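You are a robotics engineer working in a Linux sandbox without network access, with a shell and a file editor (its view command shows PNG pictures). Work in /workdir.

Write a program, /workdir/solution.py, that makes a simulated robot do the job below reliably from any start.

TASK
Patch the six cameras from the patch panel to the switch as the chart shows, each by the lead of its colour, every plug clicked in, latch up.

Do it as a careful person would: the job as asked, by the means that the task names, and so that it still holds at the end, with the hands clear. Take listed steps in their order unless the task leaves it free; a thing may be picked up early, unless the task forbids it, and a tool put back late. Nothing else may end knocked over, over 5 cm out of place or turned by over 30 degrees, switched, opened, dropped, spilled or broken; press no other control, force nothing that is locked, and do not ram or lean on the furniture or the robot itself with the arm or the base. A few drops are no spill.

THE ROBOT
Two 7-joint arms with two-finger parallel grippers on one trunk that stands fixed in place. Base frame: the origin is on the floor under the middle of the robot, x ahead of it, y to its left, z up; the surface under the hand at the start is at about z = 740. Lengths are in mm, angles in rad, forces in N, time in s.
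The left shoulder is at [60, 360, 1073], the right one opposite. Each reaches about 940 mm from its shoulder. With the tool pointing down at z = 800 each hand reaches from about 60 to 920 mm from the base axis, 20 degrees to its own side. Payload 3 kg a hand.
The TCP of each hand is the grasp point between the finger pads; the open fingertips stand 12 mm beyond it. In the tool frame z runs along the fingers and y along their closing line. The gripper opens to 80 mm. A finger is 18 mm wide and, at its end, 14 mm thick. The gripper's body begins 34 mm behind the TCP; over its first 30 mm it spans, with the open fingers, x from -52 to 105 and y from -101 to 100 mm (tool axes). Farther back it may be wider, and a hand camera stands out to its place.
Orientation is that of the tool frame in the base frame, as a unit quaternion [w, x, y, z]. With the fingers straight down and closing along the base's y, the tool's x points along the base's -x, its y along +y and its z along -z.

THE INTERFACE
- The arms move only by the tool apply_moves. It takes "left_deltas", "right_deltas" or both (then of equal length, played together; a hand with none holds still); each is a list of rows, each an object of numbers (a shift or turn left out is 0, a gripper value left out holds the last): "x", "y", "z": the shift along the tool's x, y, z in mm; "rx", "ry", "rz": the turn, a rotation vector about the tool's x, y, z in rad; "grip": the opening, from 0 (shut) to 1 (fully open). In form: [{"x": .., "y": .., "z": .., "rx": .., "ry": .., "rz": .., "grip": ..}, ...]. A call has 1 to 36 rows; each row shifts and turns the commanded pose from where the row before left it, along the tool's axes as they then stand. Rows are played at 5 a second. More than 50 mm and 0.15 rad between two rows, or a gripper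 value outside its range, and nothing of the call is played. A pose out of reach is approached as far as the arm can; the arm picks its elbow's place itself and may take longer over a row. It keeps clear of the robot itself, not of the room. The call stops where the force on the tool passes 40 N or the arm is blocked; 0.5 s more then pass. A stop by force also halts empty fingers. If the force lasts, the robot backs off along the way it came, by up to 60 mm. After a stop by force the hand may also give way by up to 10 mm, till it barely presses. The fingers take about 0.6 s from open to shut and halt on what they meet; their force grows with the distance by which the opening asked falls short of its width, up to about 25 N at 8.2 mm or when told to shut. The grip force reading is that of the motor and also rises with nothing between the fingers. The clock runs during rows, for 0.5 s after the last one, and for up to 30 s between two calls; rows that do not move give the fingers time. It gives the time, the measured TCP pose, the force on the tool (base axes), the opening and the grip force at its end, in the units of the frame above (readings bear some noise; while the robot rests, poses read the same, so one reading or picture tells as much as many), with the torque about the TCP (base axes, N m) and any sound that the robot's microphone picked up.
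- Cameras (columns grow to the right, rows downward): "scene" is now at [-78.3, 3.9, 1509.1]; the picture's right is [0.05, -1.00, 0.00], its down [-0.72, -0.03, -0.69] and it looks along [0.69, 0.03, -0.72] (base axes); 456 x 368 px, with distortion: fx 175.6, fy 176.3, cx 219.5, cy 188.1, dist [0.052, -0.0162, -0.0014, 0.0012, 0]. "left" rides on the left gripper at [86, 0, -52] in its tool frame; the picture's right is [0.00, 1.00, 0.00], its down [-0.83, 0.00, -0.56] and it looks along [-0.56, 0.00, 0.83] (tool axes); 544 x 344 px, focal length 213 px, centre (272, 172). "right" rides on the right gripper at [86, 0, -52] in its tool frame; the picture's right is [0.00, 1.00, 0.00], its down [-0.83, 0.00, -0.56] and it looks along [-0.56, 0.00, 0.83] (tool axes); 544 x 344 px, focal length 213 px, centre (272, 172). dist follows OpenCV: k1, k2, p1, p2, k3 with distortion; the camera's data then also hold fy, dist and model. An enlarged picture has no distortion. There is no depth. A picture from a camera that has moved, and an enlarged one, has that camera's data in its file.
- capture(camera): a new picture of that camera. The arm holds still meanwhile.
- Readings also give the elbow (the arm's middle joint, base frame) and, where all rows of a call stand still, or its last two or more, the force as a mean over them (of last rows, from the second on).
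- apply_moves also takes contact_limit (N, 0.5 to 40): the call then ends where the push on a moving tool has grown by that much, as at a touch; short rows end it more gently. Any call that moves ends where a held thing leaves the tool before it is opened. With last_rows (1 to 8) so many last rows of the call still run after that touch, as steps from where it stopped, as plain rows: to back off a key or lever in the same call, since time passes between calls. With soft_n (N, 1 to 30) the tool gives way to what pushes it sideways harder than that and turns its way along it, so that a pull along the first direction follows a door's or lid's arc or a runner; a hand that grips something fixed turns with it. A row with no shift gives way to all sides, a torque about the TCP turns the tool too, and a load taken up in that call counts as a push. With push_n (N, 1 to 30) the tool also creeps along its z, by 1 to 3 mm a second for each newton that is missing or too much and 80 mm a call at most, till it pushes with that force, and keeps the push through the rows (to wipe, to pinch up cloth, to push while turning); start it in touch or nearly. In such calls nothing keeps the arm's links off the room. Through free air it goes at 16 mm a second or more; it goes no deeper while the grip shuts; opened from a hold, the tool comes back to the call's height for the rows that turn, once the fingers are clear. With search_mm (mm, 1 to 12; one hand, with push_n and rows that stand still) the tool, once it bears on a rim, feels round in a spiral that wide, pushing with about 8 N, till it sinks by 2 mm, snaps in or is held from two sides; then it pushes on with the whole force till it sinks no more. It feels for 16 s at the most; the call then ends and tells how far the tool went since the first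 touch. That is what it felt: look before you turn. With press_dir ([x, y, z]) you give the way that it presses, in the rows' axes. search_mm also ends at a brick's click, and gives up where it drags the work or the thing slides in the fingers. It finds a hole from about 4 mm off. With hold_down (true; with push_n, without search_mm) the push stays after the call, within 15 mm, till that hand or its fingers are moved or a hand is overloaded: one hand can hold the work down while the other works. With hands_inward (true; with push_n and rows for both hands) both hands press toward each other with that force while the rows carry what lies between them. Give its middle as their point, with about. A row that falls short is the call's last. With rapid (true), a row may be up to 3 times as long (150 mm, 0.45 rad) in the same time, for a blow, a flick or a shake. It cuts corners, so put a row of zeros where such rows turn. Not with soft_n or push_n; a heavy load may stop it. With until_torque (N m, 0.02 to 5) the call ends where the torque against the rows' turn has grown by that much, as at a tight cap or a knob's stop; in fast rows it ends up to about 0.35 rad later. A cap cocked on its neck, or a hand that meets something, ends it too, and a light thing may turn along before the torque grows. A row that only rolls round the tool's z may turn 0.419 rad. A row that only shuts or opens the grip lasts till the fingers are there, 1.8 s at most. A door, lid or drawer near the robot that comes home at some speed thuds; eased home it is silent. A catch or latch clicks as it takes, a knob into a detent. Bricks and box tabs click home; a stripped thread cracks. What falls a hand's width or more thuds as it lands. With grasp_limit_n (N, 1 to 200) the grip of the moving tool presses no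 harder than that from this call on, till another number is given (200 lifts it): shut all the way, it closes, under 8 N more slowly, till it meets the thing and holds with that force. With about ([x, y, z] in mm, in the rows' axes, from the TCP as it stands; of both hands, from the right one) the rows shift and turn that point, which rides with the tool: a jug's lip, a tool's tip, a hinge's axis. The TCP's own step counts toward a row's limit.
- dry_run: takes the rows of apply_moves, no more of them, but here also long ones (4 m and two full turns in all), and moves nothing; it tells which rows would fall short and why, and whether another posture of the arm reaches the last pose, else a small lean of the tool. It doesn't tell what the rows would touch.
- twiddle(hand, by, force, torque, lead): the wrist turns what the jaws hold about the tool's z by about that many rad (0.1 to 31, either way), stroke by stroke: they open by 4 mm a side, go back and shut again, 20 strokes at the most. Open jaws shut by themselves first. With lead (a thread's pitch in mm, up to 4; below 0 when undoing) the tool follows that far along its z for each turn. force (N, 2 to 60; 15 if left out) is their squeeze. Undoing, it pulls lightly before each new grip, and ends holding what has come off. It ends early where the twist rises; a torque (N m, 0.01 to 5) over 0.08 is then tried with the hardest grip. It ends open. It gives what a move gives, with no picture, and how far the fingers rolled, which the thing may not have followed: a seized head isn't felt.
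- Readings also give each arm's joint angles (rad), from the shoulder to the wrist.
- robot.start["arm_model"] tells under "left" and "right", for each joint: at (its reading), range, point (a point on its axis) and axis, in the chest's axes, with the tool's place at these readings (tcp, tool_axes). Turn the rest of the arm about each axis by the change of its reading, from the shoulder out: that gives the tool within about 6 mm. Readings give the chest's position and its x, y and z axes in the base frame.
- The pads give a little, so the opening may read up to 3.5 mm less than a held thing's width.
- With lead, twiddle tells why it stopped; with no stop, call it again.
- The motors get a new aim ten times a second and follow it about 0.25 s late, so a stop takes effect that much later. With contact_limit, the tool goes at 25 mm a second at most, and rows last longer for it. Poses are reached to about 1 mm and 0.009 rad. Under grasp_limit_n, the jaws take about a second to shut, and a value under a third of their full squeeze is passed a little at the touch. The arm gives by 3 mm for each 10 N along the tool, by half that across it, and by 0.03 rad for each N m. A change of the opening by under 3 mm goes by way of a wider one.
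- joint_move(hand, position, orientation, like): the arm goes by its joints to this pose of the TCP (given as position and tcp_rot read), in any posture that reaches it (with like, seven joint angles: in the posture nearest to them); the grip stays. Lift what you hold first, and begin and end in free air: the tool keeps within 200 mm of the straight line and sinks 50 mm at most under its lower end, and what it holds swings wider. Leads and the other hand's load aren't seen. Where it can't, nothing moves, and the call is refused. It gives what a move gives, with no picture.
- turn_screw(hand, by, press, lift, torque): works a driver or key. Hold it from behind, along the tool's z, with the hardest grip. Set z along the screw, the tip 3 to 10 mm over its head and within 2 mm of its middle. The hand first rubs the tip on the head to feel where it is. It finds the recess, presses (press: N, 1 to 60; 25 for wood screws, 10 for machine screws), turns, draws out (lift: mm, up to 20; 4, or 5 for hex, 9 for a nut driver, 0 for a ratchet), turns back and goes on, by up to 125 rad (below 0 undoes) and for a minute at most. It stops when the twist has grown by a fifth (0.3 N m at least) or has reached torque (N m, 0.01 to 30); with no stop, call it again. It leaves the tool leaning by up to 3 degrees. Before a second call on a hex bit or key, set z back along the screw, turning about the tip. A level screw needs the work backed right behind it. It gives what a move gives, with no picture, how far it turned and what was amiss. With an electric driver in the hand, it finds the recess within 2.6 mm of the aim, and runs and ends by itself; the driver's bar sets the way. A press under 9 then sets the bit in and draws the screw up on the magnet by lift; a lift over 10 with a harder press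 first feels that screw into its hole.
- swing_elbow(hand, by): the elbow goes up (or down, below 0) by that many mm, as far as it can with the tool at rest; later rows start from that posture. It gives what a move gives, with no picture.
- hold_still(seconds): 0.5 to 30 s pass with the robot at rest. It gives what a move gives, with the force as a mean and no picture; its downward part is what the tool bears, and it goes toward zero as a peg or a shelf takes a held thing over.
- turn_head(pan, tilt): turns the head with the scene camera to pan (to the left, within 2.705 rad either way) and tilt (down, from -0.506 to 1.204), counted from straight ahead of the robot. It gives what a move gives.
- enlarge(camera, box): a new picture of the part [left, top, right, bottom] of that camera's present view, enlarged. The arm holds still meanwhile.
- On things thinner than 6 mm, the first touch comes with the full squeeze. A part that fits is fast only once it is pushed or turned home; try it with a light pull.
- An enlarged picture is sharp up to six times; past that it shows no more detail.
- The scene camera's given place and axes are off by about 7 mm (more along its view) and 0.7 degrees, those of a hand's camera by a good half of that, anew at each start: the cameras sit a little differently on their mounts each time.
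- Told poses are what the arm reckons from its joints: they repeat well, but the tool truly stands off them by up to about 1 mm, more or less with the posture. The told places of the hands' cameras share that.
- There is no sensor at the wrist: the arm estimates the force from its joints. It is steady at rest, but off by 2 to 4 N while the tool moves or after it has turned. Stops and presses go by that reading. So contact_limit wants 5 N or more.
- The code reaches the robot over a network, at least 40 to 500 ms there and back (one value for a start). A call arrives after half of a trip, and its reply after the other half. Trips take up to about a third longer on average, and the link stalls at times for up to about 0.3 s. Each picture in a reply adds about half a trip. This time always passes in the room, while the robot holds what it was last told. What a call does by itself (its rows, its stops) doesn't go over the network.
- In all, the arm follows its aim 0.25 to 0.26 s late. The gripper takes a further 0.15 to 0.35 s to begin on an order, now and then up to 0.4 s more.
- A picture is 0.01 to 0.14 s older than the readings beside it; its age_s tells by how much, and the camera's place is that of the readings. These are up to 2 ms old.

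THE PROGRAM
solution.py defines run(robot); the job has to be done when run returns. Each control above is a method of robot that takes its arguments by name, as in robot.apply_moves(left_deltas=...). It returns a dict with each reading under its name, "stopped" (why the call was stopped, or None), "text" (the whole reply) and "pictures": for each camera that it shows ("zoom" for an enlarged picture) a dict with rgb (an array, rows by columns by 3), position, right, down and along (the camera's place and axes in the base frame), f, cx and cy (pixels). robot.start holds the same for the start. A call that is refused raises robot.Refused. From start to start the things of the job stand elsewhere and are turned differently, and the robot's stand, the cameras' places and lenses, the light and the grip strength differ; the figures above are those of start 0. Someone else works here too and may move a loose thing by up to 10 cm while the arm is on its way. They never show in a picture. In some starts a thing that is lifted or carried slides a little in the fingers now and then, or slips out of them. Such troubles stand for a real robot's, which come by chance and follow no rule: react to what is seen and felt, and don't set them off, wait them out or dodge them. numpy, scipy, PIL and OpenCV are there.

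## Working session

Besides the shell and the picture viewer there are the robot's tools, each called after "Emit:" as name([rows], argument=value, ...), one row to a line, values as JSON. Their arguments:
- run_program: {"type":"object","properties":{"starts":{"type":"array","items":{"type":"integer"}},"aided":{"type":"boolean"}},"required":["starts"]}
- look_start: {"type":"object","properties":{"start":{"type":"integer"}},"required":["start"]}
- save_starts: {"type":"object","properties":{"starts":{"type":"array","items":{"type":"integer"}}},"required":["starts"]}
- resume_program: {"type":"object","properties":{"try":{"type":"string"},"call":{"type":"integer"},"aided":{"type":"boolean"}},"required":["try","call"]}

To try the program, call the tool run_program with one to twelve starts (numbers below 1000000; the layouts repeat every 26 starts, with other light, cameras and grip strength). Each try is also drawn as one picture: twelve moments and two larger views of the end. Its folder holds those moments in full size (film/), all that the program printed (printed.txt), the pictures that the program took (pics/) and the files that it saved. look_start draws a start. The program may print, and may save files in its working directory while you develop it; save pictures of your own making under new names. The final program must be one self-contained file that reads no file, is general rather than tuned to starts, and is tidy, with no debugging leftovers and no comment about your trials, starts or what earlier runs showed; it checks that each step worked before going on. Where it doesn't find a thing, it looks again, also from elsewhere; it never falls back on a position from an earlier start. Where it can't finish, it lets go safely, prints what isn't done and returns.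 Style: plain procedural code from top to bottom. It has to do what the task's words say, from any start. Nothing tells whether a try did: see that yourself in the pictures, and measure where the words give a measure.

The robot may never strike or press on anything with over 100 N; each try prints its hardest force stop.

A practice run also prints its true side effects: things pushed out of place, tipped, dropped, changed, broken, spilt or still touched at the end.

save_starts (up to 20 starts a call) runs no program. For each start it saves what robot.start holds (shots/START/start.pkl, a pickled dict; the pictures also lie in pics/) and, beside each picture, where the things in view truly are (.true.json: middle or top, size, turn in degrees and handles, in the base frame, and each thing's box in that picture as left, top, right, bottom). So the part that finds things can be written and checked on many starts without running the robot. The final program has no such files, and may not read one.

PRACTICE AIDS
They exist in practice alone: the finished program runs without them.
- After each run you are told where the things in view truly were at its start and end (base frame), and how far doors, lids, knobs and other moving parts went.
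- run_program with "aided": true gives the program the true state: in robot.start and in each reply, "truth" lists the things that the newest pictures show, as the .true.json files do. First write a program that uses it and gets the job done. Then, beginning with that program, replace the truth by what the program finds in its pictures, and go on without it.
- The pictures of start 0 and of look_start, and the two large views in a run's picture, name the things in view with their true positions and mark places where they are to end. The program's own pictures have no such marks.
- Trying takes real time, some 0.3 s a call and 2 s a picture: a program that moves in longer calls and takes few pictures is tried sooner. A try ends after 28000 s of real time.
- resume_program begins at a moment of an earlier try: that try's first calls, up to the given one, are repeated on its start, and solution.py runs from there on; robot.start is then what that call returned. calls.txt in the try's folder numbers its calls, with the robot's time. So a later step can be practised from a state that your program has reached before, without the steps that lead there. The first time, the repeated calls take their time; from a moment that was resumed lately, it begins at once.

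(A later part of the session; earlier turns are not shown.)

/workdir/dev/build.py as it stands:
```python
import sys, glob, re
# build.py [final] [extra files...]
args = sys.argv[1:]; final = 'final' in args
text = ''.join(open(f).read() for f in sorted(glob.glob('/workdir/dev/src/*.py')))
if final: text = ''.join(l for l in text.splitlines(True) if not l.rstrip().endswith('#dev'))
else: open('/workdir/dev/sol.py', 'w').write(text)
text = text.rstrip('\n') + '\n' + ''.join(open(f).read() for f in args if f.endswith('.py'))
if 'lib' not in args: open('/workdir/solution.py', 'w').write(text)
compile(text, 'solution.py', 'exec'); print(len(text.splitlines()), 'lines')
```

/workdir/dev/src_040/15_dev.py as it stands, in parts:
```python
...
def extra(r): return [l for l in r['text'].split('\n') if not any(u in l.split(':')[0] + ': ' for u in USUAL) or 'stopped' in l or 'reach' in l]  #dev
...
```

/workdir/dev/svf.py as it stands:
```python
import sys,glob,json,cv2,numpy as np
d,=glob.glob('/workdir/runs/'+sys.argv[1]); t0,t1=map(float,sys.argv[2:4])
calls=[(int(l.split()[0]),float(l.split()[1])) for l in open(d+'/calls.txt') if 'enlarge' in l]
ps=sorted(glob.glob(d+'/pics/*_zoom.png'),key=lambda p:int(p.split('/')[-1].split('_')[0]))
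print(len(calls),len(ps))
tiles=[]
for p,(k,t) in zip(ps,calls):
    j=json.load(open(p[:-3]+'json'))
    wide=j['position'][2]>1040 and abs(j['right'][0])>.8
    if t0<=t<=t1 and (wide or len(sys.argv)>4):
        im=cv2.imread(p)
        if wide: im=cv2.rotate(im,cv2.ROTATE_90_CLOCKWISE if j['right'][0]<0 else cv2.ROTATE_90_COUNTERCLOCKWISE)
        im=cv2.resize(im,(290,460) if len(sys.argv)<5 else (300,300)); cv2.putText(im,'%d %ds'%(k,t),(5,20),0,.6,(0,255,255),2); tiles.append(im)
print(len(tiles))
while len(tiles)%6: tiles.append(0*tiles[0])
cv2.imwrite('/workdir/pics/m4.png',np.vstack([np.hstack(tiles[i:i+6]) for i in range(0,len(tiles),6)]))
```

View /workdir/pics/m4.png

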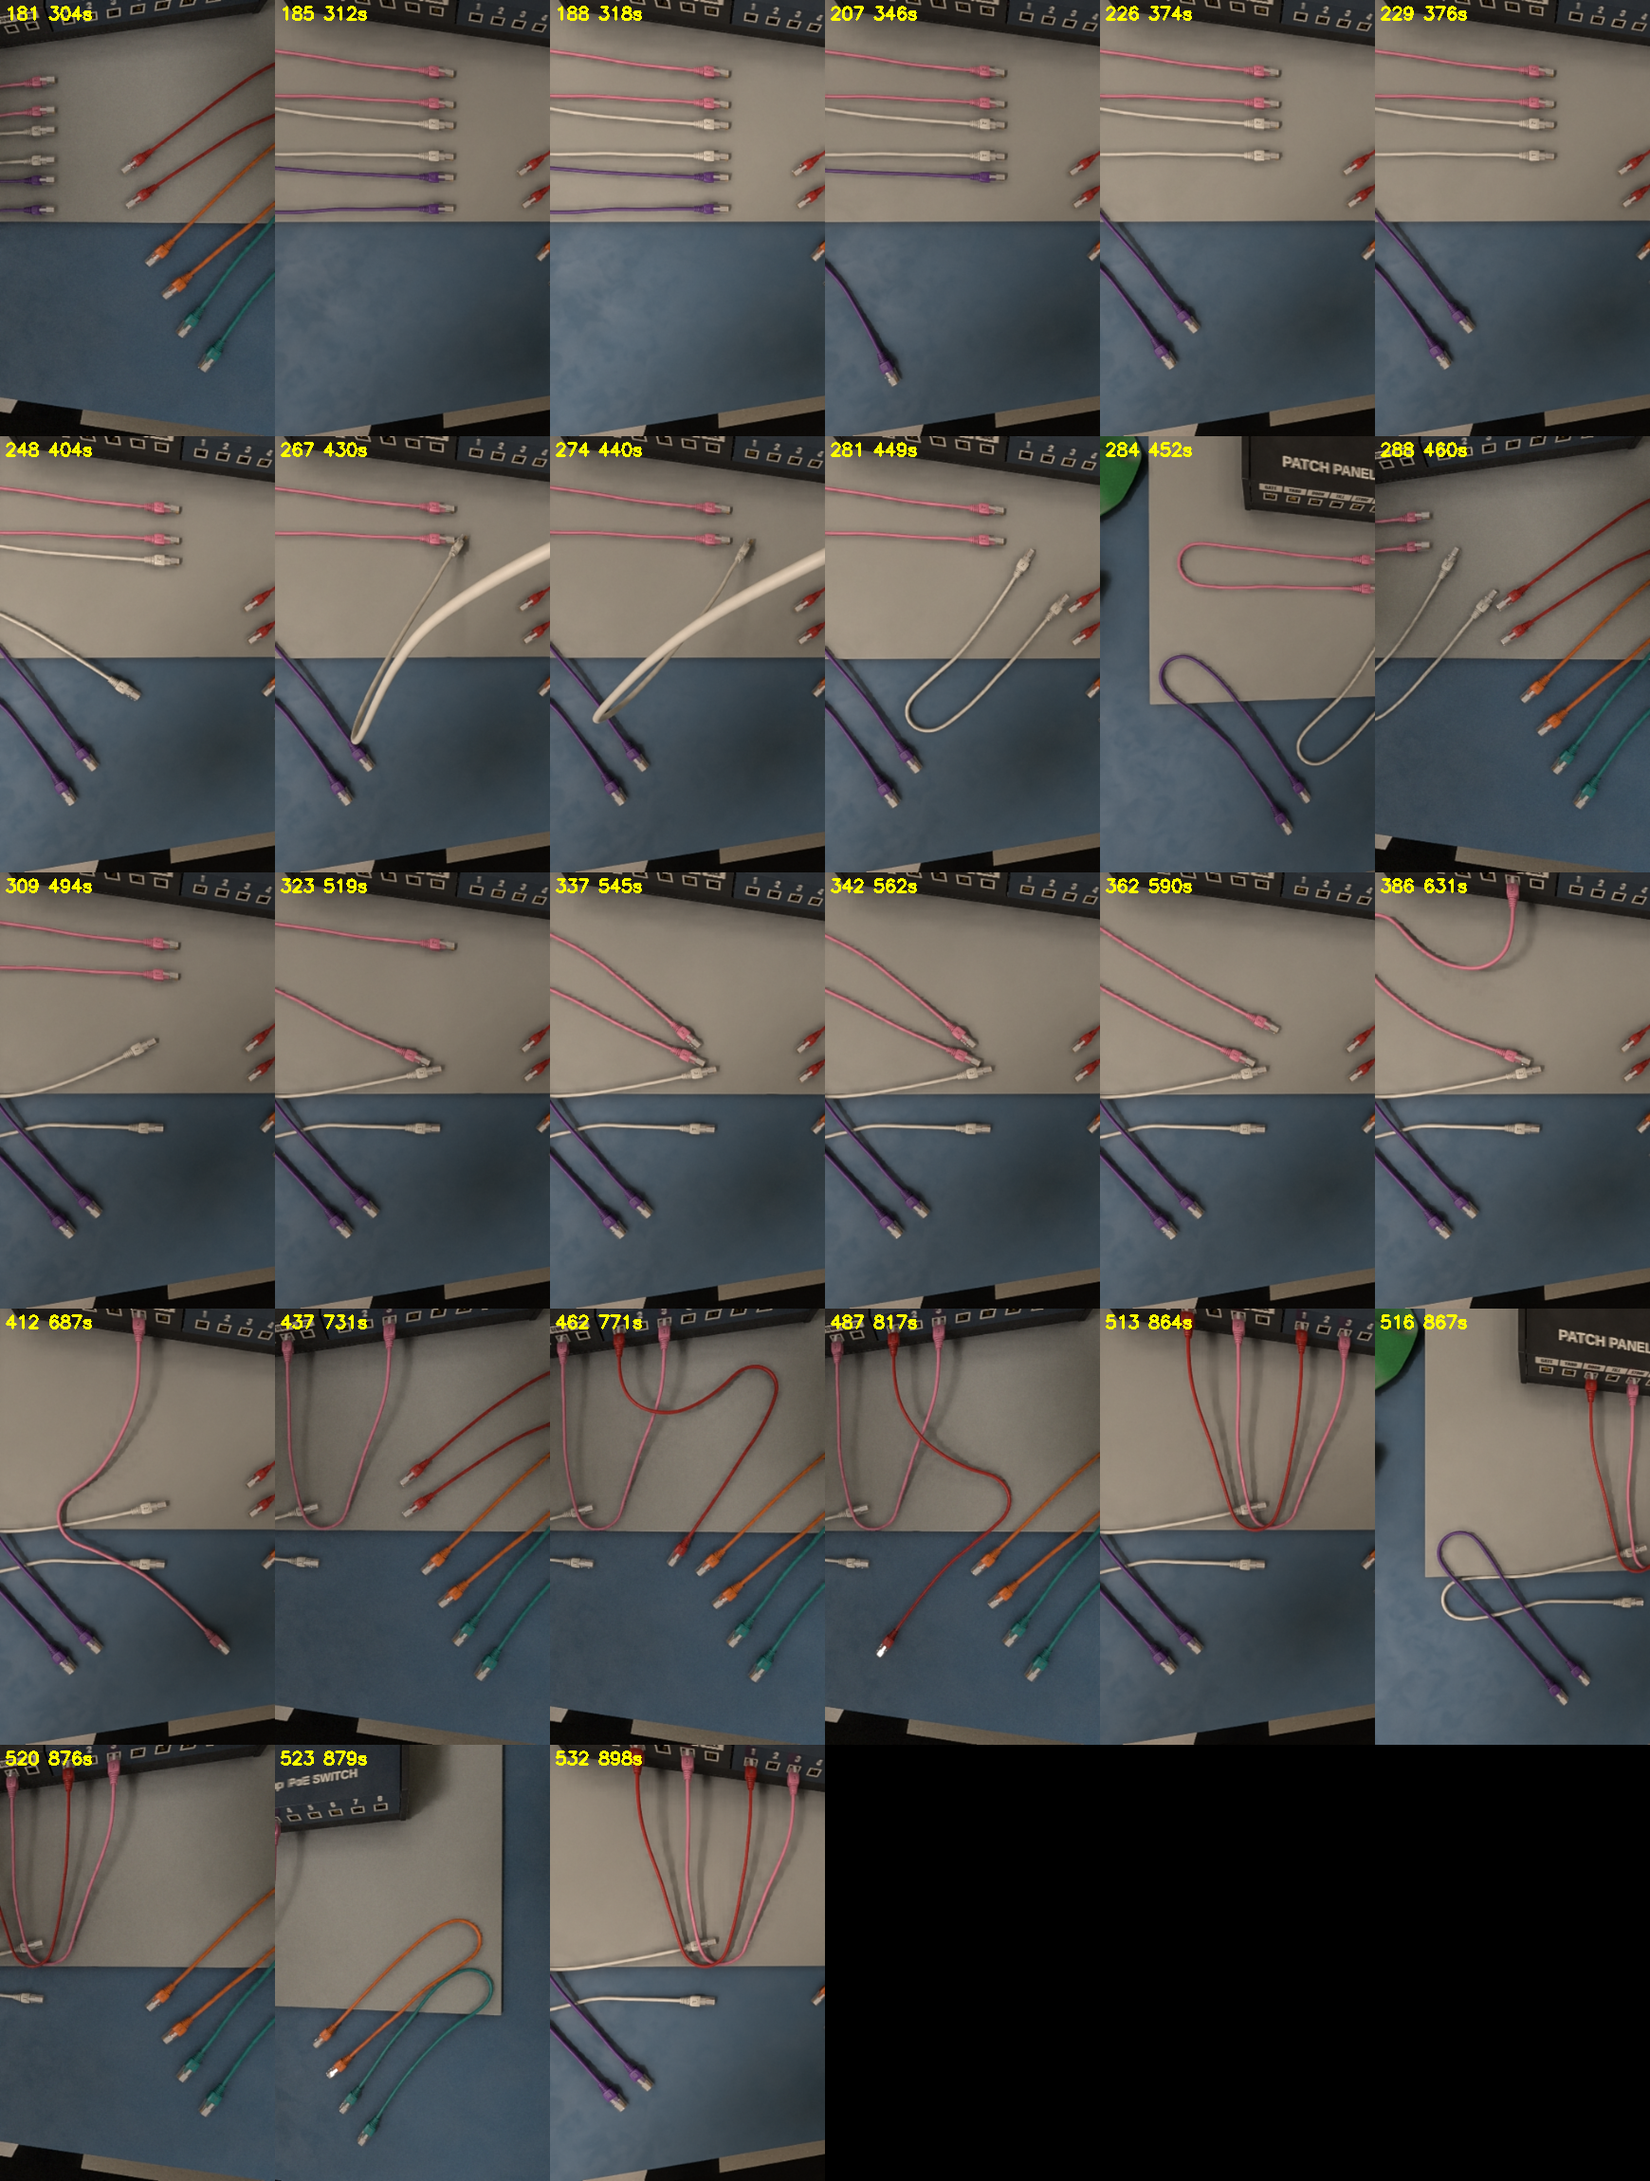

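```bash
cd /workdir; sed -n 229,282p runs/040_start419/calls.txt | paste - - - ; python3 dev/svf.py 040_start419 403 450 all; cat dev/e7.py; cat dev/src/15_dev.py; grep -n "#dev" dev/src/20_motion.py dev/src/75_laying.py; cd dev; python3 fl.py '039*438' | head; grep -n -B8 -A8 -i "stop" ../runs/039_start438/printed.txt | cut -c1-220 | head -60
```

```text
229 376.8 s enlarge	230 379.8 s apply_moves	231 379.9 s enlarge
232 381.5 s apply_moves	233 381.7 s enlarge	234 385.0 s apply_moves
235 385.1 s enlarge	236 386.6 s apply_moves	237 388.6 s apply_moves
238 389.7 s apply_moves	239 392.5 s apply_moves	240 394.4 s apply_moves
241 395.6 s apply_moves	242 397.1 s apply_moves	243 398.7 s apply_moves
244 400.0 s apply_moves	245 401.4 s apply_moves	246 404.1 s apply_moves
247 404.2 s enlarge	248 404.4 s enlarge	249 407.9 s apply_moves
250 408.1 s enlarge	251 409.6 s apply_moves	252 409.8 s enlarge
253 413.0 s apply_moves	254 413.2 s enlarge	255 414.7 s apply_moves
256 416.7 s apply_moves	257 417.8 s apply_moves	258 419.2 s apply_moves
259 421.1 s apply_moves	260 422.5 s apply_moves	261 423.8 s apply_moves
262 425.4 s apply_moves	263 426.6 s apply_moves	264 428.1 s apply_moves
265 430.5 s apply_moves	266 430.6 s enlarge	267 430.8 s enlarge
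268 434.2 s apply_moves	269 434.3 s enlarge	270 435.9 s apply_moves
271 436.0 s enlarge	272 440.1 s apply_moves	273 440.2 s enlarge
274 440.4 s enlarge	275 443.4 s apply_moves	276 443.5 s enlarge
277 445.1 s apply_moves	278 445.2 s enlarge	279 449.0 s apply_moves
280 449.1 s enlarge	281 449.3 s enlarge	282 452.1 s apply_moves
344 344
15


def run(robot):
    import glob
    src, colour = open('/workdir/dev/resume_from').read().split()
    ss = [pickle.load(open(f, 'rb')) for f in sorted(glob.glob('/workdir/runs/%s_start%s/k*_state.pkl' % (src, os.getcwd().split('start')[-1])))]
    state.update(min(ss, key=lambda s: abs(s['reading']['t'] - robot.start['t'])))
    state.update(robot=robot, kept=0, alarms=[])
    state['reading'] = robot.hold_still(seconds=.5)
    state['aim'] = {hand: told(hand) for hand in SIDE}
    remember_face(front_picture())
    patch(colour)
    survey('right'); survey('left')
    log('END', sorted(state['seated']), state['reading']['t'])
import os, pickle, time, json  #dev
np.set_printoptions(precision=1, suppress=True, linewidth=220)  #dev
def log(*a):  #dev
    with open('log.txt', 'a') as f: print(*a, file=f)  #dev
USUAL = ('position', 'tcp_rot', 'wrist_force', 'torque', 'width', 'gripper_force', 'joint', 'elbow', 'chest', 'head', 'mean force', 't: ', 'stops so far')  #dev
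def extra(r): return [l for l in r['text'].split('\n') if not any(u in l.split(':')[0] + ': ' for u in USUAL) or 'stopped' in l or 'reach' in l]  #dev
def keep(name, thing):  #dev
    state['kept'] = state.get('kept', 0) + 1  #dev
    pickle.dump(thing, open('k%03d_%s.pkl' % (state['kept'], name), 'wb')); log('   kept k%03d_%s' % (state['kept'], name))  #dev
def true_plug(hand, colour, plug, truth=None, frame=None):  #dev
    frame = state['frame'][hand] if frame is None else frame; mid = plug[:3] + 3.5 * plug_axes(plug)[:, 0]  #dev
    ts = [(into_frame(frame, np.array(t['centre']), np.eye(3))[0], t) for t in truth or state.get('truth') or [] if colour + ' patch plug' in t['name']]  #dev
    if not ts: return ''  #dev
    p, t = min(ts, key=lambda a: np.linalg.norm(a[0] - mid)); d = mid - p  #dev
    return 'TRUE err %s dyaw %.1f tilt %d h %d' % (np.array([d @ ahead(plug[3]), d @ ahead(plug[3] + 90), d[2]]), wrapped(plug[3] - t['yaw'] - 90 + frame[3]), t['tilt'] - 90, t['foot_top_z'][1] - t['foot_top_z'][0])  #dev
dev/src/20_motion.py:79:    log('    %s t %.1f' % (hand, reply['t']), 'aim', as_pose(hand, *aim), 'err', pose_of(hand) - as_pose(hand, *aim), 'F', reply[hand + '_wrist_force'], 'w', reply[hand + '_width'], 'el', np.round(reply[hand + '_elbow']), 'q', np.array(reply[hand + '_joint angles']), extra(reply) or '')  #dev
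dev/src/20_motion.py:150:            log('  CAUGHT_LOOP')  #dev
dev/src/20_motion.py:166:            log('  unwound', hand, state['reading']['t'], state['reading'][joints], extra(state['reading']))  #dev
dev/src/20_motion.py:168:            log('  UNWIND REFUSED')  #dev
dev/src/75_laying.py:57:    log('  cable', len(cable), np.array([100 * c[0] for c in choices]).astype(int), min(choices, key=lambda choice: choice[0])[1])  #dev
dev/src/75_laying.py:91:        log('  FAILED cable', width_of(hand))  #dev
dev/src/75_laying.py:112:    log('  TURNOVER')  #dev
dev/src/75_laying.py:122:    log('  crossings', crossings[:, 1].astype(int))  #dev
dev/src/75_laying.py:129:    log('  PULL', spot); keep('pull', ([{k: v for k, v in c.items() if k != 'maps'} for c in cameras], state['grey'][hand]))  #dev
dev/src/75_laying.py:143:        log('SPREAD', colour, 't', state['reading']['t'])  #dev
039_start438/ l0 [ 1.8 -0.1  0.4] l180 [ 2.2 -0.4 -0.3] r0 [ 0.5  0.6 -0.5] r180 [ 2.3  0.1 -0.7]
```

View /workdir/pics/m4.png

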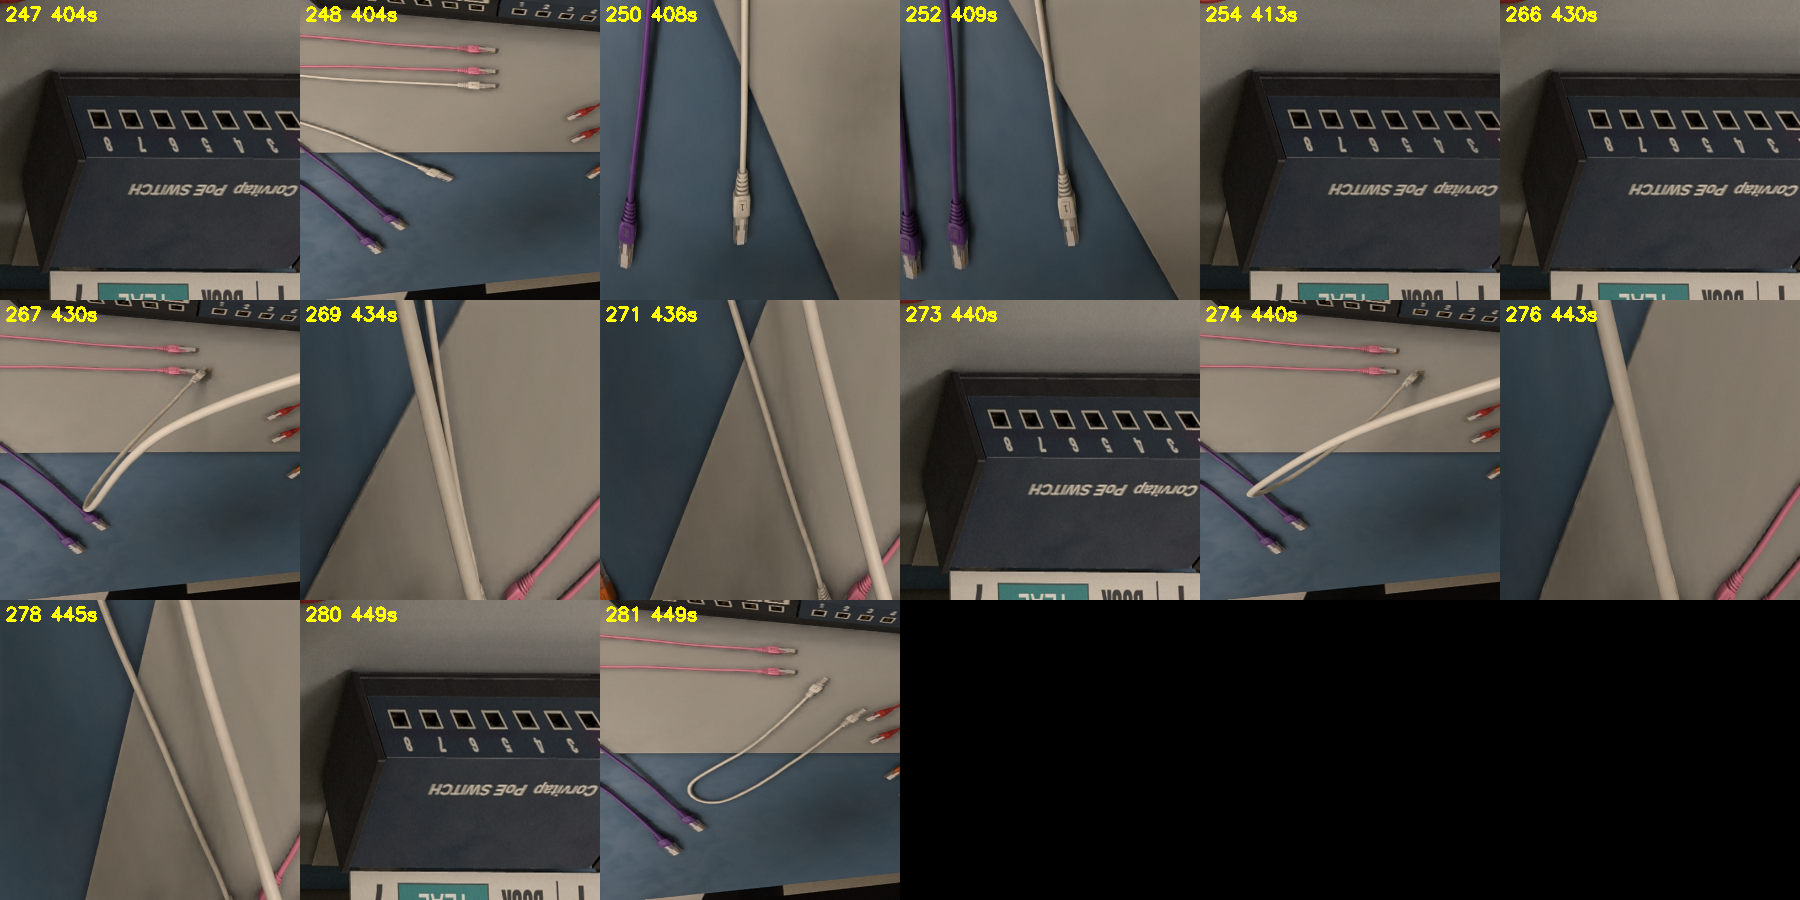

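```bash
cd /workdir/dev; grep -n -B9 -A7 -i "force on the tool\|40 N\|passed" ../runs/039_start438/log.txt | sed 's/ el \[.*\] q \[[^]]*\]//' | cut -c1-330 | head -60; cat > e8.py <<'E'


def run(robot):
    def show(name, r):
        print(name, 't', r['t'], np.round(r['left_position'], 1), 'F', r['left_wrist_force'], 'T', r['left_torque'], 'w', r['left_width'], 'gf', r['left_gripper_force'], extra(r))
        robot.capture(camera='left')
    show('start', robot.start)
    show('still', robot.hold_still(seconds=.5))
    show('open', robot.apply_moves(left_deltas=[{'grip': 26 / 80}]))
    show('up3', robot.apply_moves(left_deltas=[{'z': -3}, {'x': 0}, {'x': 0}]))
    show('up18', robot.apply_moves(left_deltas=[{'z': -3.6}] * 5, contact_limit=10))
    show('open', robot.apply_moves(left_deltas=[{'grip': 70 / 80}]))
    show('up', robot.apply_moves(left_deltas=[{'z': -22}] * 3))
E
python3 build.py e8.py
```

```text
337-   glance right 0.79 2 -1
338-    left t 481.4 aim [-170.2   84.3   36.  -124.8    8. ] err [ 0.3 -0.1 -0.1 -0.2 -0.1] F [-1.7, -0.6, -2.4] w 22.0 
339-    left t 483.4 aim [-170.1   84.4   13.9 -124.8    8. ] err [-0.2  0.1 -0.  -0.2 -0.1] F [-0.6, 0.6, 1.4] w 22.0 
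340-    left t 484.7 aim [-170.2   84.4   13.9 -124.9    8. ] err [-0.1  0.1  0.2  0.4 -0.1] F [-0.4, 0.3, 1.6] w 12.4 
341-    left t 490.3 aim [-41.   80.  100.    0.    7.9] err [-0.   0.4  0.3 -0.3  0.3] F [1.3, 0.5, 0.6] w 12.7 
342-   glance right 0.77 2 0
343-    left t 492.5 aim [-41.   80.   46.5  -0.    7.9] err [-0.5 -0.1  0.5  0.1  0.1] F [1.1, 0.6, 2.3] w 12.7 
344-    left t 493.9 aim [-32.   80.   46.5  -0.    7.9] err [ 0.2  0.1 -0.1  0.1  0.1] F [0.0, 0.1, -2.6] w 12.7 
345-    left t 498.5 aim [-32.   80.   46.5   0.    8. ] err [18.8 -0.2  0.6  0.1 -0.3] F [-1.7, 0.0, -0.4] w 12.4 ['the left tool went since the first touch: [12.0, -0.1, 1.0]', 'heard: snap', 'stopped in row 1 (left hand): it sank and bears again, or is held from two sides; the commanded pose is now the measured one']
346:    left t 500.1 aim [-18.2  79.9  47.1   0.1   7.7] err [ 5.  0. -0. -0.  0.] F [0.6, -0.4, -0.1] w 12.4 ["stopped in row 5 (left hand): the force on the tool changed by as much as was asked; the commanded pose now lies on the row's line, as far along as the tool got"]
347-  FELT left yaw 0 click True off [ 1.9 -0.1  0.5  0.1 -0.3] pulled 0.0 w 12.4
348-    left t 500.9 aim [-13.1  79.9  47.1   0.1   7.7] err [ 0.  0.  0. -0.  0.] F [0.3, -0.3, 0.0] w 12.4 
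349-  DONE width 12.4 12.4 at jack True
350-    left t 502.2 aim [-13.1  79.9  47.1   0.1   7.7] err [ 0.  0.  0. -0.  0.] F [-0.2, -0.2, -0.2] w 13.3 
351:    left t 503.6 aim [-13.1  79.9  64.    0.1   7.7] err [ -0.5   0.1 -13.   -0.    0. ] F [-1.2, 0.0, 1.7] w 13.3 ["stopped in row 4 (left hand): the force on the tool changed by as much as was asked; the commanded pose now lies on the row's line, as far along as the tool got"]
352-    left t 505.2 aim [-13.1  79.9  63.9   0.1   7.7] err [ 0.7  0.4 -4.3 -0.   0.1] F [-0.3, 0.4, 0.6] w 3.1 ['stopped in row 5 (left hand): the held thing left the tool; the commanded pose is now the measured one']
353-    left t 506.8 aim [-12.4  80.3  59.7   0.1   7.8] err [-0.2 -0.5 -0.4  0.1 -0.1] F [0.5, 1.5, 0.4] w 70.1 
354-    left t 508.0 aim [-12.6  79.8 100.    0.2   7.7] err [-0.1 -0.6 -0.6  0.   0.1] F [1.0, -0.6, -0.7] w 70.1 
355-PATCH pink [8] t 508.0
356-   kept k042_state
357-    left t 511.7 aim [-250.    0.  300.  -90.  -22.] err [-0.1 -0.2  0.5 -0.1  0.1] F [-0.5, -1.1, -1.7] w 70.1 
358-   glance right 0.80 2 0
--
370-   glance left 0.94 0 -1
371-    right t 526.8 aim [-228.8   95.6   36.    67.7   -8. ] err [ 0.4 -0.5 -0.   0.3 -0.1] F [0.4, -1.3, 0.0] w 21.7 
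372-    right t 528.8 aim [-228.7   95.6   13.9   67.7   -8. ] err [-0.4  0.2  0.   0.3 -0.1] F [-0.2, 0.1, -0.4] w 21.7 
373-    right t 530.0 aim [-228.9   95.7   13.9   67.9   -8. ] err [-0.1 -0.3 -0.3  0.  -0. ] F [-0.6, 0.0, -0.3] w 12.4 
374-    right t 535.5 aim [-41. -52. 100. 180.  -8.] err [-0.  -0.3 -0.5  0.   0. ] F [-1.2, -0.8, -1.4] w 12.4 
375-   glance left 0.93 0 -1
376-    right t 537.7 aim [-41.  -52.   47.6 180.   -8. ] err [-0.4 -0.1  0.5  0.  -0.1] F [-2.6, -1.2, -0.5] w 12.4 
377-    right t 539.1 aim [-32.1 -52.   47.6 180.   -8. ] err [-0.5 -0.1  0.1 -0.1 -0. ] F [0.8, 0.2, 0.2] w 12.4 
378-    right t 543.1 aim [-32.3 -52.   47.7 180.   -8. ] err [19.4  0.4 -0.7  0.3  0. ] F [-0.5, 0.7, -0.5] w 12.4 ['the right tool went since the first touch: [0.7, 0.0, -0.1]', 'heard: snap', 'stopped in row 1 (right hand): it sank and bears again, or is held from two sides; the commanded pose is now the measured one']
379:    right t 544.7 aim [-17.9 -51.7  46.9 180.3  -8. ] err [ 5.  0.  0.  0. -0.] F [0.0, -0.1, -0.1] w 12.4 ["stopped in row 5 (right hand): the force on the tool changed by as much as was asked; the commanded pose now lies on the row's line, as far along as the tool got"]
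380-  FELT right yaw 180 click True off [ 2.2  0.3 -0.6  0.3  0. ] pulled 0.0 w 12.4
381-    right t 545.6 aim [-12.9 -51.7  46.9 180.3  -8. ] err [ 0.  0.  0.  0. -0.] F [0.3, -0.1, 0.1] w 12.4 
382-  DONE width 12.4 12.4 at jack True
383-    right t 546.9 aim [-12.9 -51.7  46.9 180.3  -8. ] err [ 0.  0.  0.  0. -0.] F [0.1, -0.3, 0.1] w 13.3 
384:    right t 548.2 aim [-12.8 -51.7  64.  180.3  -8. ] err [ -0.4  -0.1 -14.4   0.   -0. ] F [-1.1, -0.5, 2.3] w 13.3 ["stopped in row 3 (right hand): the force on the tool changed by as much as was asked; the commanded pose now lies on the row's line, as far along as the tool got"]
385-    right t 550.0 aim [-12.9 -51.7  64.  180.3  -8. ] err [ 0.3  0.  -3.5 -0.  -0.2] F [0.6, -0.4, 0.1] w 1.6 ['stopped in row 5 (right hand): the held thing left the tool; the commanded pose is now the measured one']
386-    right t 551.4 aim [-12.6 -51.7  60.5 180.3  -8.3] err [-0.3 -0.2 -0.1 -0.   0.1] F [0.6, -0.5, -0.2] w 69.8 
387-    right t 552.8 aim [-12.9 -51.8 100.  180.3  -8.2] err [-0.1 -0.4  0.3 -0.   0. ] F [0.8, 0.3, 0.6] w 69.8 
388-PATCH red [2, 6] t 552.8
389-   kept k045_state
390-    right t 556.4 aim [-250.    -0.   300.1   90.   -22. ] err [ 0.7  0.3  1.2 -0.1  0.1] F [1.8, 0.0, 0.4] w 69.8 
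391-   glance left 0.93 0 -1
--
402-   glance left 0.93 0 -1
403-    right t 566.6 aim [-172.2  -85.7   35.9  125.3    8. ] err [ 0.6 -0.2  0.3 -0.2  0. ] F [-0.1, 0.2, 1.3] w 22.3 
404-    right t 568.6 aim [-172.1  -85.7   14.   125.3    8. ] err [-0.4  0.1  0.3  0.4  0.1] F [1.1, 0.3, -0.6] w 22.3 
405-    right t 569.6 aim [-172.3  -85.7   14.1  125.4    8.1] err [-0.3  0.   0.2  0.2  0.1] F [1.0, 0.1, -0.2] w 12.4 
406-    right t 575.3 aim [-40.9   4.  100.    0.    8.1] err [ 0.1 -0.3 -0.7  0.2  0. ] F [0.3, 1.4, 0.6] w 12.4 
407-   glance left 0.93 0 -1
408-    right t 577.5 aim [-40.9   4.   47.5   0.    8.1] err [ 0.5 -0.5  0.1 -0.2  0. ] F [0.4, 2.5, -0.7] w 12.4 
409-    right t 578.9 aim [-31.9   4.   47.5  -0.    8.1] err [ 0.3  0.4  0.  -0.2 -0.1] F [-0.8, -0.7, 0.7] w 12.4 
410-    right t 582.4 aim [-31.7   4.1  47.5  -0.1   8.1] err [16.8  0.5  0.2 -0.2  0.2] F [-0.7, 0.7, 2.2] w 12.4 ['the right tool went since the first touch: [0.8, 0.3, 0.3]', 'heard: snap', 'stopped in row 1 (right hand): it sank and bears again, or is held from two sides; the commanded pose is now the measured one']
411:    right t 584.1 aim [-19.9   4.6  47.7  -0.3   8.3] err [ 4.9 -0.   0.   0.1  0. ] F [0.0, 0.6, 0.0] w 12.4 ["stopped in row 5 (right hand): the force on the tool changed by as much as was asked; the commanded pose now lies on the row's line, as far along as the tool got"]
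412-  FELT right yaw 0 click True off [-0.1  0.6  0.2 -0.3  0.1] pulled 0.0 w 12.4
413-    right t 584.9 aim [-15.    4.6  47.7  -0.3   8.3] err [-0.   0.1  0.   0.1  0. ] F [-1.2, 0.1, 0.3] w 12.4 
414-  DONE width 12.4 12.4 at jack True
415-    right t 586.2 aim [-15.    4.6  47.7  -0.2   8.3] err [-0.1  0.1 -0.1  0.2  0. ] F [0.1, 0.1, -0.1] w 13.3 
1321 lines
```

Emit:
resume_program(try="040_start419", call=259)

```text
start 419: the program ran to its end; ended at 431 s after 13 calls; force stops 0; side effects: none; picture: runs/041_start419/film.png
truly, at the start (base frame, mm): orange patch lead middle [603.0, -316.0, 751.0]; first orange patch plug middle [583.0, -174.0, 753.0], turned -1.0 degrees; second orange patch plug middle [625.0, -175.0, 753.0], turned -1.0 degrees; purple patch lead middle [537.0, 71.0, 751.0]; first purple patch plug middle [515.0, -70.0, 753.0], turned 179.0 degrees; second purple patch plug middle [557.0, -71.0, 753.0], turned 179.0 degrees; red patch lead middle [673.0, -317.0, 751.0]; first red patch plug middle [653.0, -175.0, 753.0], turned -1.0 degrees; second red patch plug middle [695.0, -176.0, 753.0], turned -1.0 degrees; white patch lead middle [607.0, 70.0, 751.0]; first white patch plug middle [585.0, -71.0, 753.0], turned 179.0 degrees; second white patch plug middle [627.0, -72.0, 753.0], turned 179.0 degrees; pink patch lead middle [678.0, 69.0, 751.0]; first pink patch plug middle [655.0, -72.0, 753.0], turned 179.0 degrees; second pink patch plug middle [697.0, -72.0, 753.0], turned 179.0 degrees; teal patch lead middle [533.0, -315.0, 751.0]
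truly, at the end (base frame, mm): orange patch lead middle [532.0, -346.0, 750.0]; first orange patch plug middle [414.0, -254.0, 745.0], turned 44.0 degrees; second orange patch plug middle [456.0, -233.0, 746.0], turned 46.0 degrees; purple patch lead middle [469.0, 124.0, 747.0]; first purple patch plug middle [333.0, 56.0, 745.0], turned 120.0 degrees; second purple patch plug middle [373.0, 31.0, 745.0], turned 123.0 degrees; red patch lead middle [628.0, -326.0, 751.0]; first red patch plug middle [530.0, -210.0, 753.0], turned 35.0 degrees; second red patch plug middle [576.0, -204.0, 753.0], turned 35.0 degrees; white patch lead middle [577.0, 88.0, 750.0]; first white patch plug middle [422.0, 8.0, 745.0], turned 129.0 degrees; second white patch plug middle [627.0, -72.0, 753.0], turned 179.0 degrees; second pink patch plug middle [697.0, -72.0, 753.0], turned 179.0 degrees; teal patch lead middle [461.0, -366.0, 747.0]; first teal patch plug middle [328.0, -295.0, 745.0], turned 58.0 degrees; second teal patch plug middle [368.0, -269.0, 745.0], turned 55.0 degrees
start t 421.1 [444.1  40.4 753.9] F [-1.0, 1.7, 4.7] T [-0.3, 0.12, 0.13] w 4.0 gf 21.7 []
still t 422.4 [444.1  40.3 753.9] F [-0.5, 1.3, 3.7] T [-0.21, 0.12, 0.1] w 4.0 gf 21.8 []
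open t 424.1 [444.   40.2 752.9] F [0.3, 0.4, 0.7] T [-0.13, 0.12, 0.05] w 25.9 gf 0.0 []
up3 t 425.5 [444.   40.1 755.6] F [0.0, 0.7, -0.7] T [-0.06, 0.1, -0.02] w 25.9 gf 0.1 []
up18 t 427.4 [443.5  40.6 774. ] F [0.2, -0.1, -0.1] T [-0.06, -0.18, -0.14] w 25.9 gf 0.0 []
open t 429.0 [443.6  40.7 774.2] F [-0.3, 0.2, 0.2] T [-0.08, -0.15, -0.16] w 69.8 gf 0.1 []
up t 430.4 [443.9  40.8 839.2] F [2.1, -0.6, 0.5] T [0.05, 0.08, -0.04] w 69.8 gf 0.1 []
```

```bash
cd /workdir/dev; grep -h -o "stopped in row[^;]*" ../runs/039_*/log.txt | sed 's/row [0-9]* ([a-z ]*)//' | sort | uniq -c | cut -c1-200; n=$(grep -n "stopped" ../runs/039_start438/log.txt | grep -v "as much as\|held thing\|it sank" | head -1 | cut -d: -f1); sed -n "$((n-7)),$((n+5))p" ../runs/039_start438/log.txt | sed 's/ el \[.*\] q \[[^]]*\]//' | cut -c1-400; cat > e8.py <<'E'


def run(robot):
    def show(name, r):
        print(name, 't', r['t'], np.round(r['left_position'], 1), 'F', r['left_wrist_force'], 'T', r['left_torque'], 'w', r['left_width'], 'gf', r['left_gripper_force'], extra(r))
        p = robot.enlarge(camera='left', box=[150, 130, 394, 344])['pictures']['zoom']
        cv2.imwrite('my_%s.png' % name, p['rgb'][..., ::-1])
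    show('a_start', robot.start)
    show('b_open', robot.apply_moves(left_deltas=[{'grip': 70 / 80}]))
    show('c_up', robot.apply_moves(left_deltas=[{'z': -22}] * 3))
E
python3 build.py e8.py
```

```text
    152 stopped in : it sank and bears again, or is held from two sides
    224 stopped in : the force on the tool changed by as much as was asked
      1 stopped in : the force on the tool passed its limit at 40 N (the readings are from after the stop)
    124 stopped in : the held thing left the tool
    left t 852.4 aim [-283.5 -183.2    4.8  -23.3   -0. ] err [ 0.3 -0.6  3.7  0.  -0.2] F [-1.6, 2.8, 6.7] w 13.9 
    left t 853.6 aim [-283.4 -183.4    6.2  -23.2   -0.1] err [-0.  -1.1  2.1 -0.   0.4] F [-0.3, -2.0, 5.2] w 3.4 
    left t 855.9 aim [-283.5 -183.3   49.8  -23.3    0. ] err [ 0.1  0.9 -2.8  0.2  0.3] F [-1.6, -0.5, -0.5] w 3.4 
    left t 858.7 aim [-307.1 -134.9   49.8  -29.5   -0. ] err [-0.5  0.9 -0.9 -0.2 -0.2] F [1.7, -1.9, 0.9] w 3.4 
    left t 861.4 aim [-329.2  -87.6   49.8  -35.7   -0. ] err [-0.2  0.1 -0.7  0.   0.1] F [0.5, 0.2, 1.2] w 3.4 
    left t 864.0 aim [-350.   -41.4   49.8  -42.    -0. ] err [-0.  -0.2 -0.2  0.1 -0.3] F [-0.1, 0.9, -1.9] w 3.4 
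    left t 866.9 aim [-350.   -41.6    5.2  -41.9   -0.3] err [-0.1  0.6 -0.1 -0.   0. ] F [-1.0, -0.6, 1.0] w 3.4 
    left t 868.2 aim [-350.   -41.4    5.1  -41.9   -0.3] err [ 0.4  0.2 -0.5 -0.   0. ] F [-1.3, 0.2, 0.0] w 26.4 ['stopped in row 1 (left hand): the force on the tool passed its limit at 40 N (the readings are from after the stop); the commanded pose is now the measured one']
    left t 869.5 aim [-349.6  -41.2    4.7  -41.9   -0.3] err [0. 0. 0. 0. 0.] F [-0.9, 0.5, 0.1] w 26.4 
    left t 871.0 aim [-354.7  -46.8    7.7  -41.9   -0.3] err [ 0.1 -0.   0.   0.   0. ] F [-0.1, 0.0, -0.1] w 41.5 
    left t 872.6 aim [-354.7  -46.8   25.7  -41.9   -0.3] err [ 0.2 -0.1  0.4  0.   0. ] F [-1.5, -0.6, -1.1] w 41.5 
    left t 873.8 aim [-354.6  -46.9   25.8  -41.9   -0.3] err [ 0.1 -0.1  0.1  0.   0. ] F [-1.7, -0.4, -0.8] w 70.4 
    left t 875.3 aim [-354.6  -47.   100.   -41.9   -0.3] err [-0.1  0.2  0.3  0.   0.1] F [0.0, 0.0, -0.9] w 70.4 
1318 lines
```

Emit:
resume_program(try="040_start419", call=262)

```text
start 419: the program ran to its end; ended at 429 s after 5 calls; force stops 0; side effects: patch white lead is still touched; picture: runs/042_start419/film.png
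truly, at the start (base frame, mm): orange patch lead middle [603.0, -316.0, 751.0]; first orange patch plug middle [583.0, -174.0, 753.0], turned -1.0 degrees; second orange patch plug middle [625.0, -175.0, 753.0], turned -1.0 degrees; purple patch lead middle [537.0, 71.0, 751.0]; first purple patch plug middle [515.0, -70.0, 753.0], turned 179.0 degrees; second purple patch plug middle [557.0, -71.0, 753.0], turned 179.0 degrees; red patch lead middle [673.0, -317.0, 751.0]; first red patch plug middle [653.0, -175.0, 753.0], turned -1.0 degrees; second red patch plug middle [695.0, -176.0, 753.0], turned -1.0 degrees; white patch lead middle [607.0, 70.0, 751.0]; first white patch plug middle [585.0, -71.0, 753.0], turned 179.0 degrees; second white patch plug middle [627.0, -72.0, 753.0], turned 179.0 degrees; pink patch lead middle [678.0, 69.0, 751.0]; first pink patch plug middle [655.0, -72.0, 753.0], turned 179.0 degrees; second pink patch plug middle [697.0, -72.0, 753.0], turned 179.0 degrees; teal patch lead middle [533.0, -315.0, 751.0]
truly, at the end (base frame, mm): orange patch lead middle [532.0, -346.0, 750.0]; first orange patch plug middle [414.0, -254.0, 745.0], turned 44.0 degrees; second orange patch plug middle [456.0, -233.0, 746.0], turned 46.0 degrees; purple patch lead middle [469.0, 123.0, 747.0]; first purple patch plug middle [333.0, 56.0, 745.0], turned 120.0 degrees; second purple patch plug middle [373.0, 31.0, 745.0], turned 122.0 degrees; red patch lead middle [628.0, -326.0, 751.0]; first red patch plug middle [530.0, -210.0, 753.0], turned 35.0 degrees; second red patch plug middle [576.0, -205.0, 753.0], turned 35.0 degrees; white patch lead middle [571.0, 78.0, 776.0]; first white patch plug middle [453.0, -19.0, 863.0], turned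 145.0 degrees; second pink patch plug middle [697.0, -72.0, 753.0], turned 179.0 degrees; teal patch lead middle [461.0, -366.0, 747.0]; first teal patch plug middle [328.0, -295.0, 745.0], turned 58.0 degrees; second teal patch plug middle [368.0, -269.0, 745.0], turned 55.0 degrees; first white patch plug latch middle [445.0, -27.0, 872.0], turned to -0.0 degrees (shut 0.0, open 8.0)
truly, parts that move: first white patch plug latch turns from 0 (shut) to 8 (open) degrees: -0 at the start, -0 to -0 on the way, -0 at the end
a_start t 425.4 [448.   36.1 773.5] F [-0.3, -0.8, -1.0] T [0.31, -0.25, -0.13] w 38.0 gf 0.1 []
b_open t 426.8 [448.1  36.1 773.7] F [0.0, -0.9, -0.8] T [0.26, -0.24, -0.12] w 69.8 gf 0.1 []
c_up t 428.3 [447.8  36.5 839.3] F [-0.6, -0.8, -1.5] T [0.12, -0.22, -0.01] w 69.8 gf 0.0 []
```

```bash
cd /workdir/runs/042_start419; python3 -c "
import cv2,glob,numpy as np
cv2.imwrite('/workdir/pics/m4.png',np.hstack([cv2.resize(cv2.imread(p),(600,526)) for p in sorted(glob.glob('my_*.png'))]))"
```

```text
(no output)
```

View /workdir/pics/m4.png

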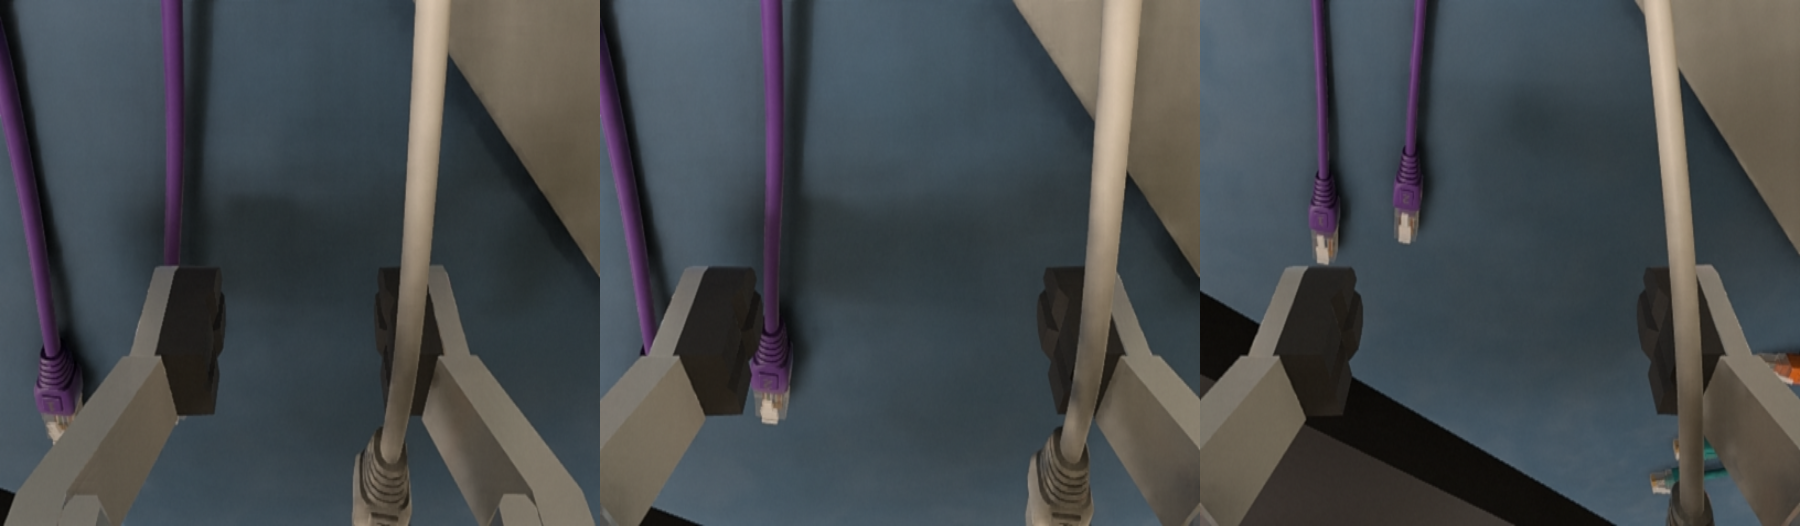

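```bash
cd /workdir/dev; cat > e8.py <<'E'


def run(robot):
    def show(name, r):
        print(name, 't', r['t'], np.round(r['left_position'], 1), 'F', r['left_wrist_force'], 'T', r['left_torque'], 'w', r['left_width'], 'gf', r['left_gripper_force'], extra(r))
        p = robot.enlarge(camera='left', box=[150, 130, 394, 344])['pictures']['zoom']
        cv2.imwrite('my_%s.png' % name, p['rgb'][..., ::-1])
    show('a_start', robot.start)
    show('b_open', robot.apply_moves(left_deltas=[{'grip': 26 / 80}]))
    show('c_up', robot.apply_moves(left_deltas=[{'z': -4}] * 5))
E
python3 build.py e8.py; cat > my.py <<'E'
import cv2,glob,sys,numpy as np
ts=[cv2.putText(cv2.resize(cv2.imread(p),(400,350)),p.split('/')[-2][:3]+p.split('my')[-1],(5,20),0,.6,(0,255,255),2) for r in sys.argv[2:] for p in sorted(glob.glob('/workdir/runs/%s*/my_*.png'%r))]
n=int(sys.argv[1])
while len(ts)%n: ts.append(0*ts[0])
cv2.imwrite('/workdir/pics/m4.png',np.vstack([np.hstack(ts[i:i+n]) for i in range(0,len(ts),n)]))
E
```

```text
1318 lines
```

Emit:
resume_program(try="040_start419", call=259)

```text
start 419: the program ran to its end; ended at 425 s after 5 calls; force stops 0; side effects: none; picture: runs/043_start419/film.png
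truly, at the start (base frame, mm): orange patch lead middle [603.0, -316.0, 751.0]; first orange patch plug middle [583.0, -174.0, 753.0], turned -1.0 degrees; second orange patch plug middle [625.0, -175.0, 753.0], turned -1.0 degrees; purple patch lead middle [537.0, 71.0, 751.0]; first purple patch plug middle [515.0, -70.0, 753.0], turned 179.0 degrees; second purple patch plug middle [557.0, -71.0, 753.0], turned 179.0 degrees; red patch lead middle [673.0, -317.0, 751.0]; first red patch plug middle [653.0, -175.0, 753.0], turned -1.0 degrees; second red patch plug middle [695.0, -176.0, 753.0], turned -1.0 degrees; white patch lead middle [607.0, 70.0, 751.0]; first white patch plug middle [585.0, -71.0, 753.0], turned 179.0 degrees; second white patch plug middle [627.0, -72.0, 753.0], turned 179.0 degrees; pink patch lead middle [678.0, 69.0, 751.0]; first pink patch plug middle [655.0, -72.0, 753.0], turned 179.0 degrees; second pink patch plug middle [697.0, -72.0, 753.0], turned 179.0 degrees; teal patch lead middle [533.0, -315.0, 751.0]
truly, at the end (base frame, mm): orange patch lead middle [532.0, -346.0, 750.0]; first orange patch plug middle [414.0, -254.0, 745.0], turned 44.0 degrees; second orange patch plug middle [456.0, -233.0, 746.0], turned 46.0 degrees; purple patch lead middle [469.0, 124.0, 747.0]; first purple patch plug middle [333.0, 56.0, 745.0], turned 120.0 degrees; second purple patch plug middle [373.0, 31.0, 745.0], turned 123.0 degrees; red patch lead middle [628.0, -326.0, 751.0]; first red patch plug middle [530.0, -210.0, 753.0], turned 35.0 degrees; second red patch plug middle [576.0, -204.0, 753.0], turned 35.0 degrees; white patch lead middle [577.0, 88.0, 750.0]; first white patch plug middle [422.0, 8.0, 745.0], turned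 129.0 degrees; second white patch plug middle [627.0, -72.0, 753.0], turned 179.0 degrees; first pink patch plug middle [655.0, -72.0, 753.0], turned 179.0 degrees; second pink patch plug middle [697.0, -72.0, 753.0], turned 179.0 degrees; teal patch lead middle [461.0, -366.0, 747.0]; first teal patch plug middle [328.0, -295.0, 745.0], turned 58.0 degrees
a_start t 421.1 [444.1  40.4 753.9] F [-1.0, 1.7, 4.7] T [-0.3, 0.12, 0.13] w 4.0 gf 21.7 []
b_open t 422.7 [444.   40.2 752.9] F [0.0, 0.6, 0.2] T [-0.11, -0.01, 0.15] w 25.9 gf 0.0 []
c_up t 424.6 [443.5  40.5 773.1] F [0.1, -0.4, 0.1] T [-0.02, 0.03, -0.18] w 25.9 gf 0.0 []
```

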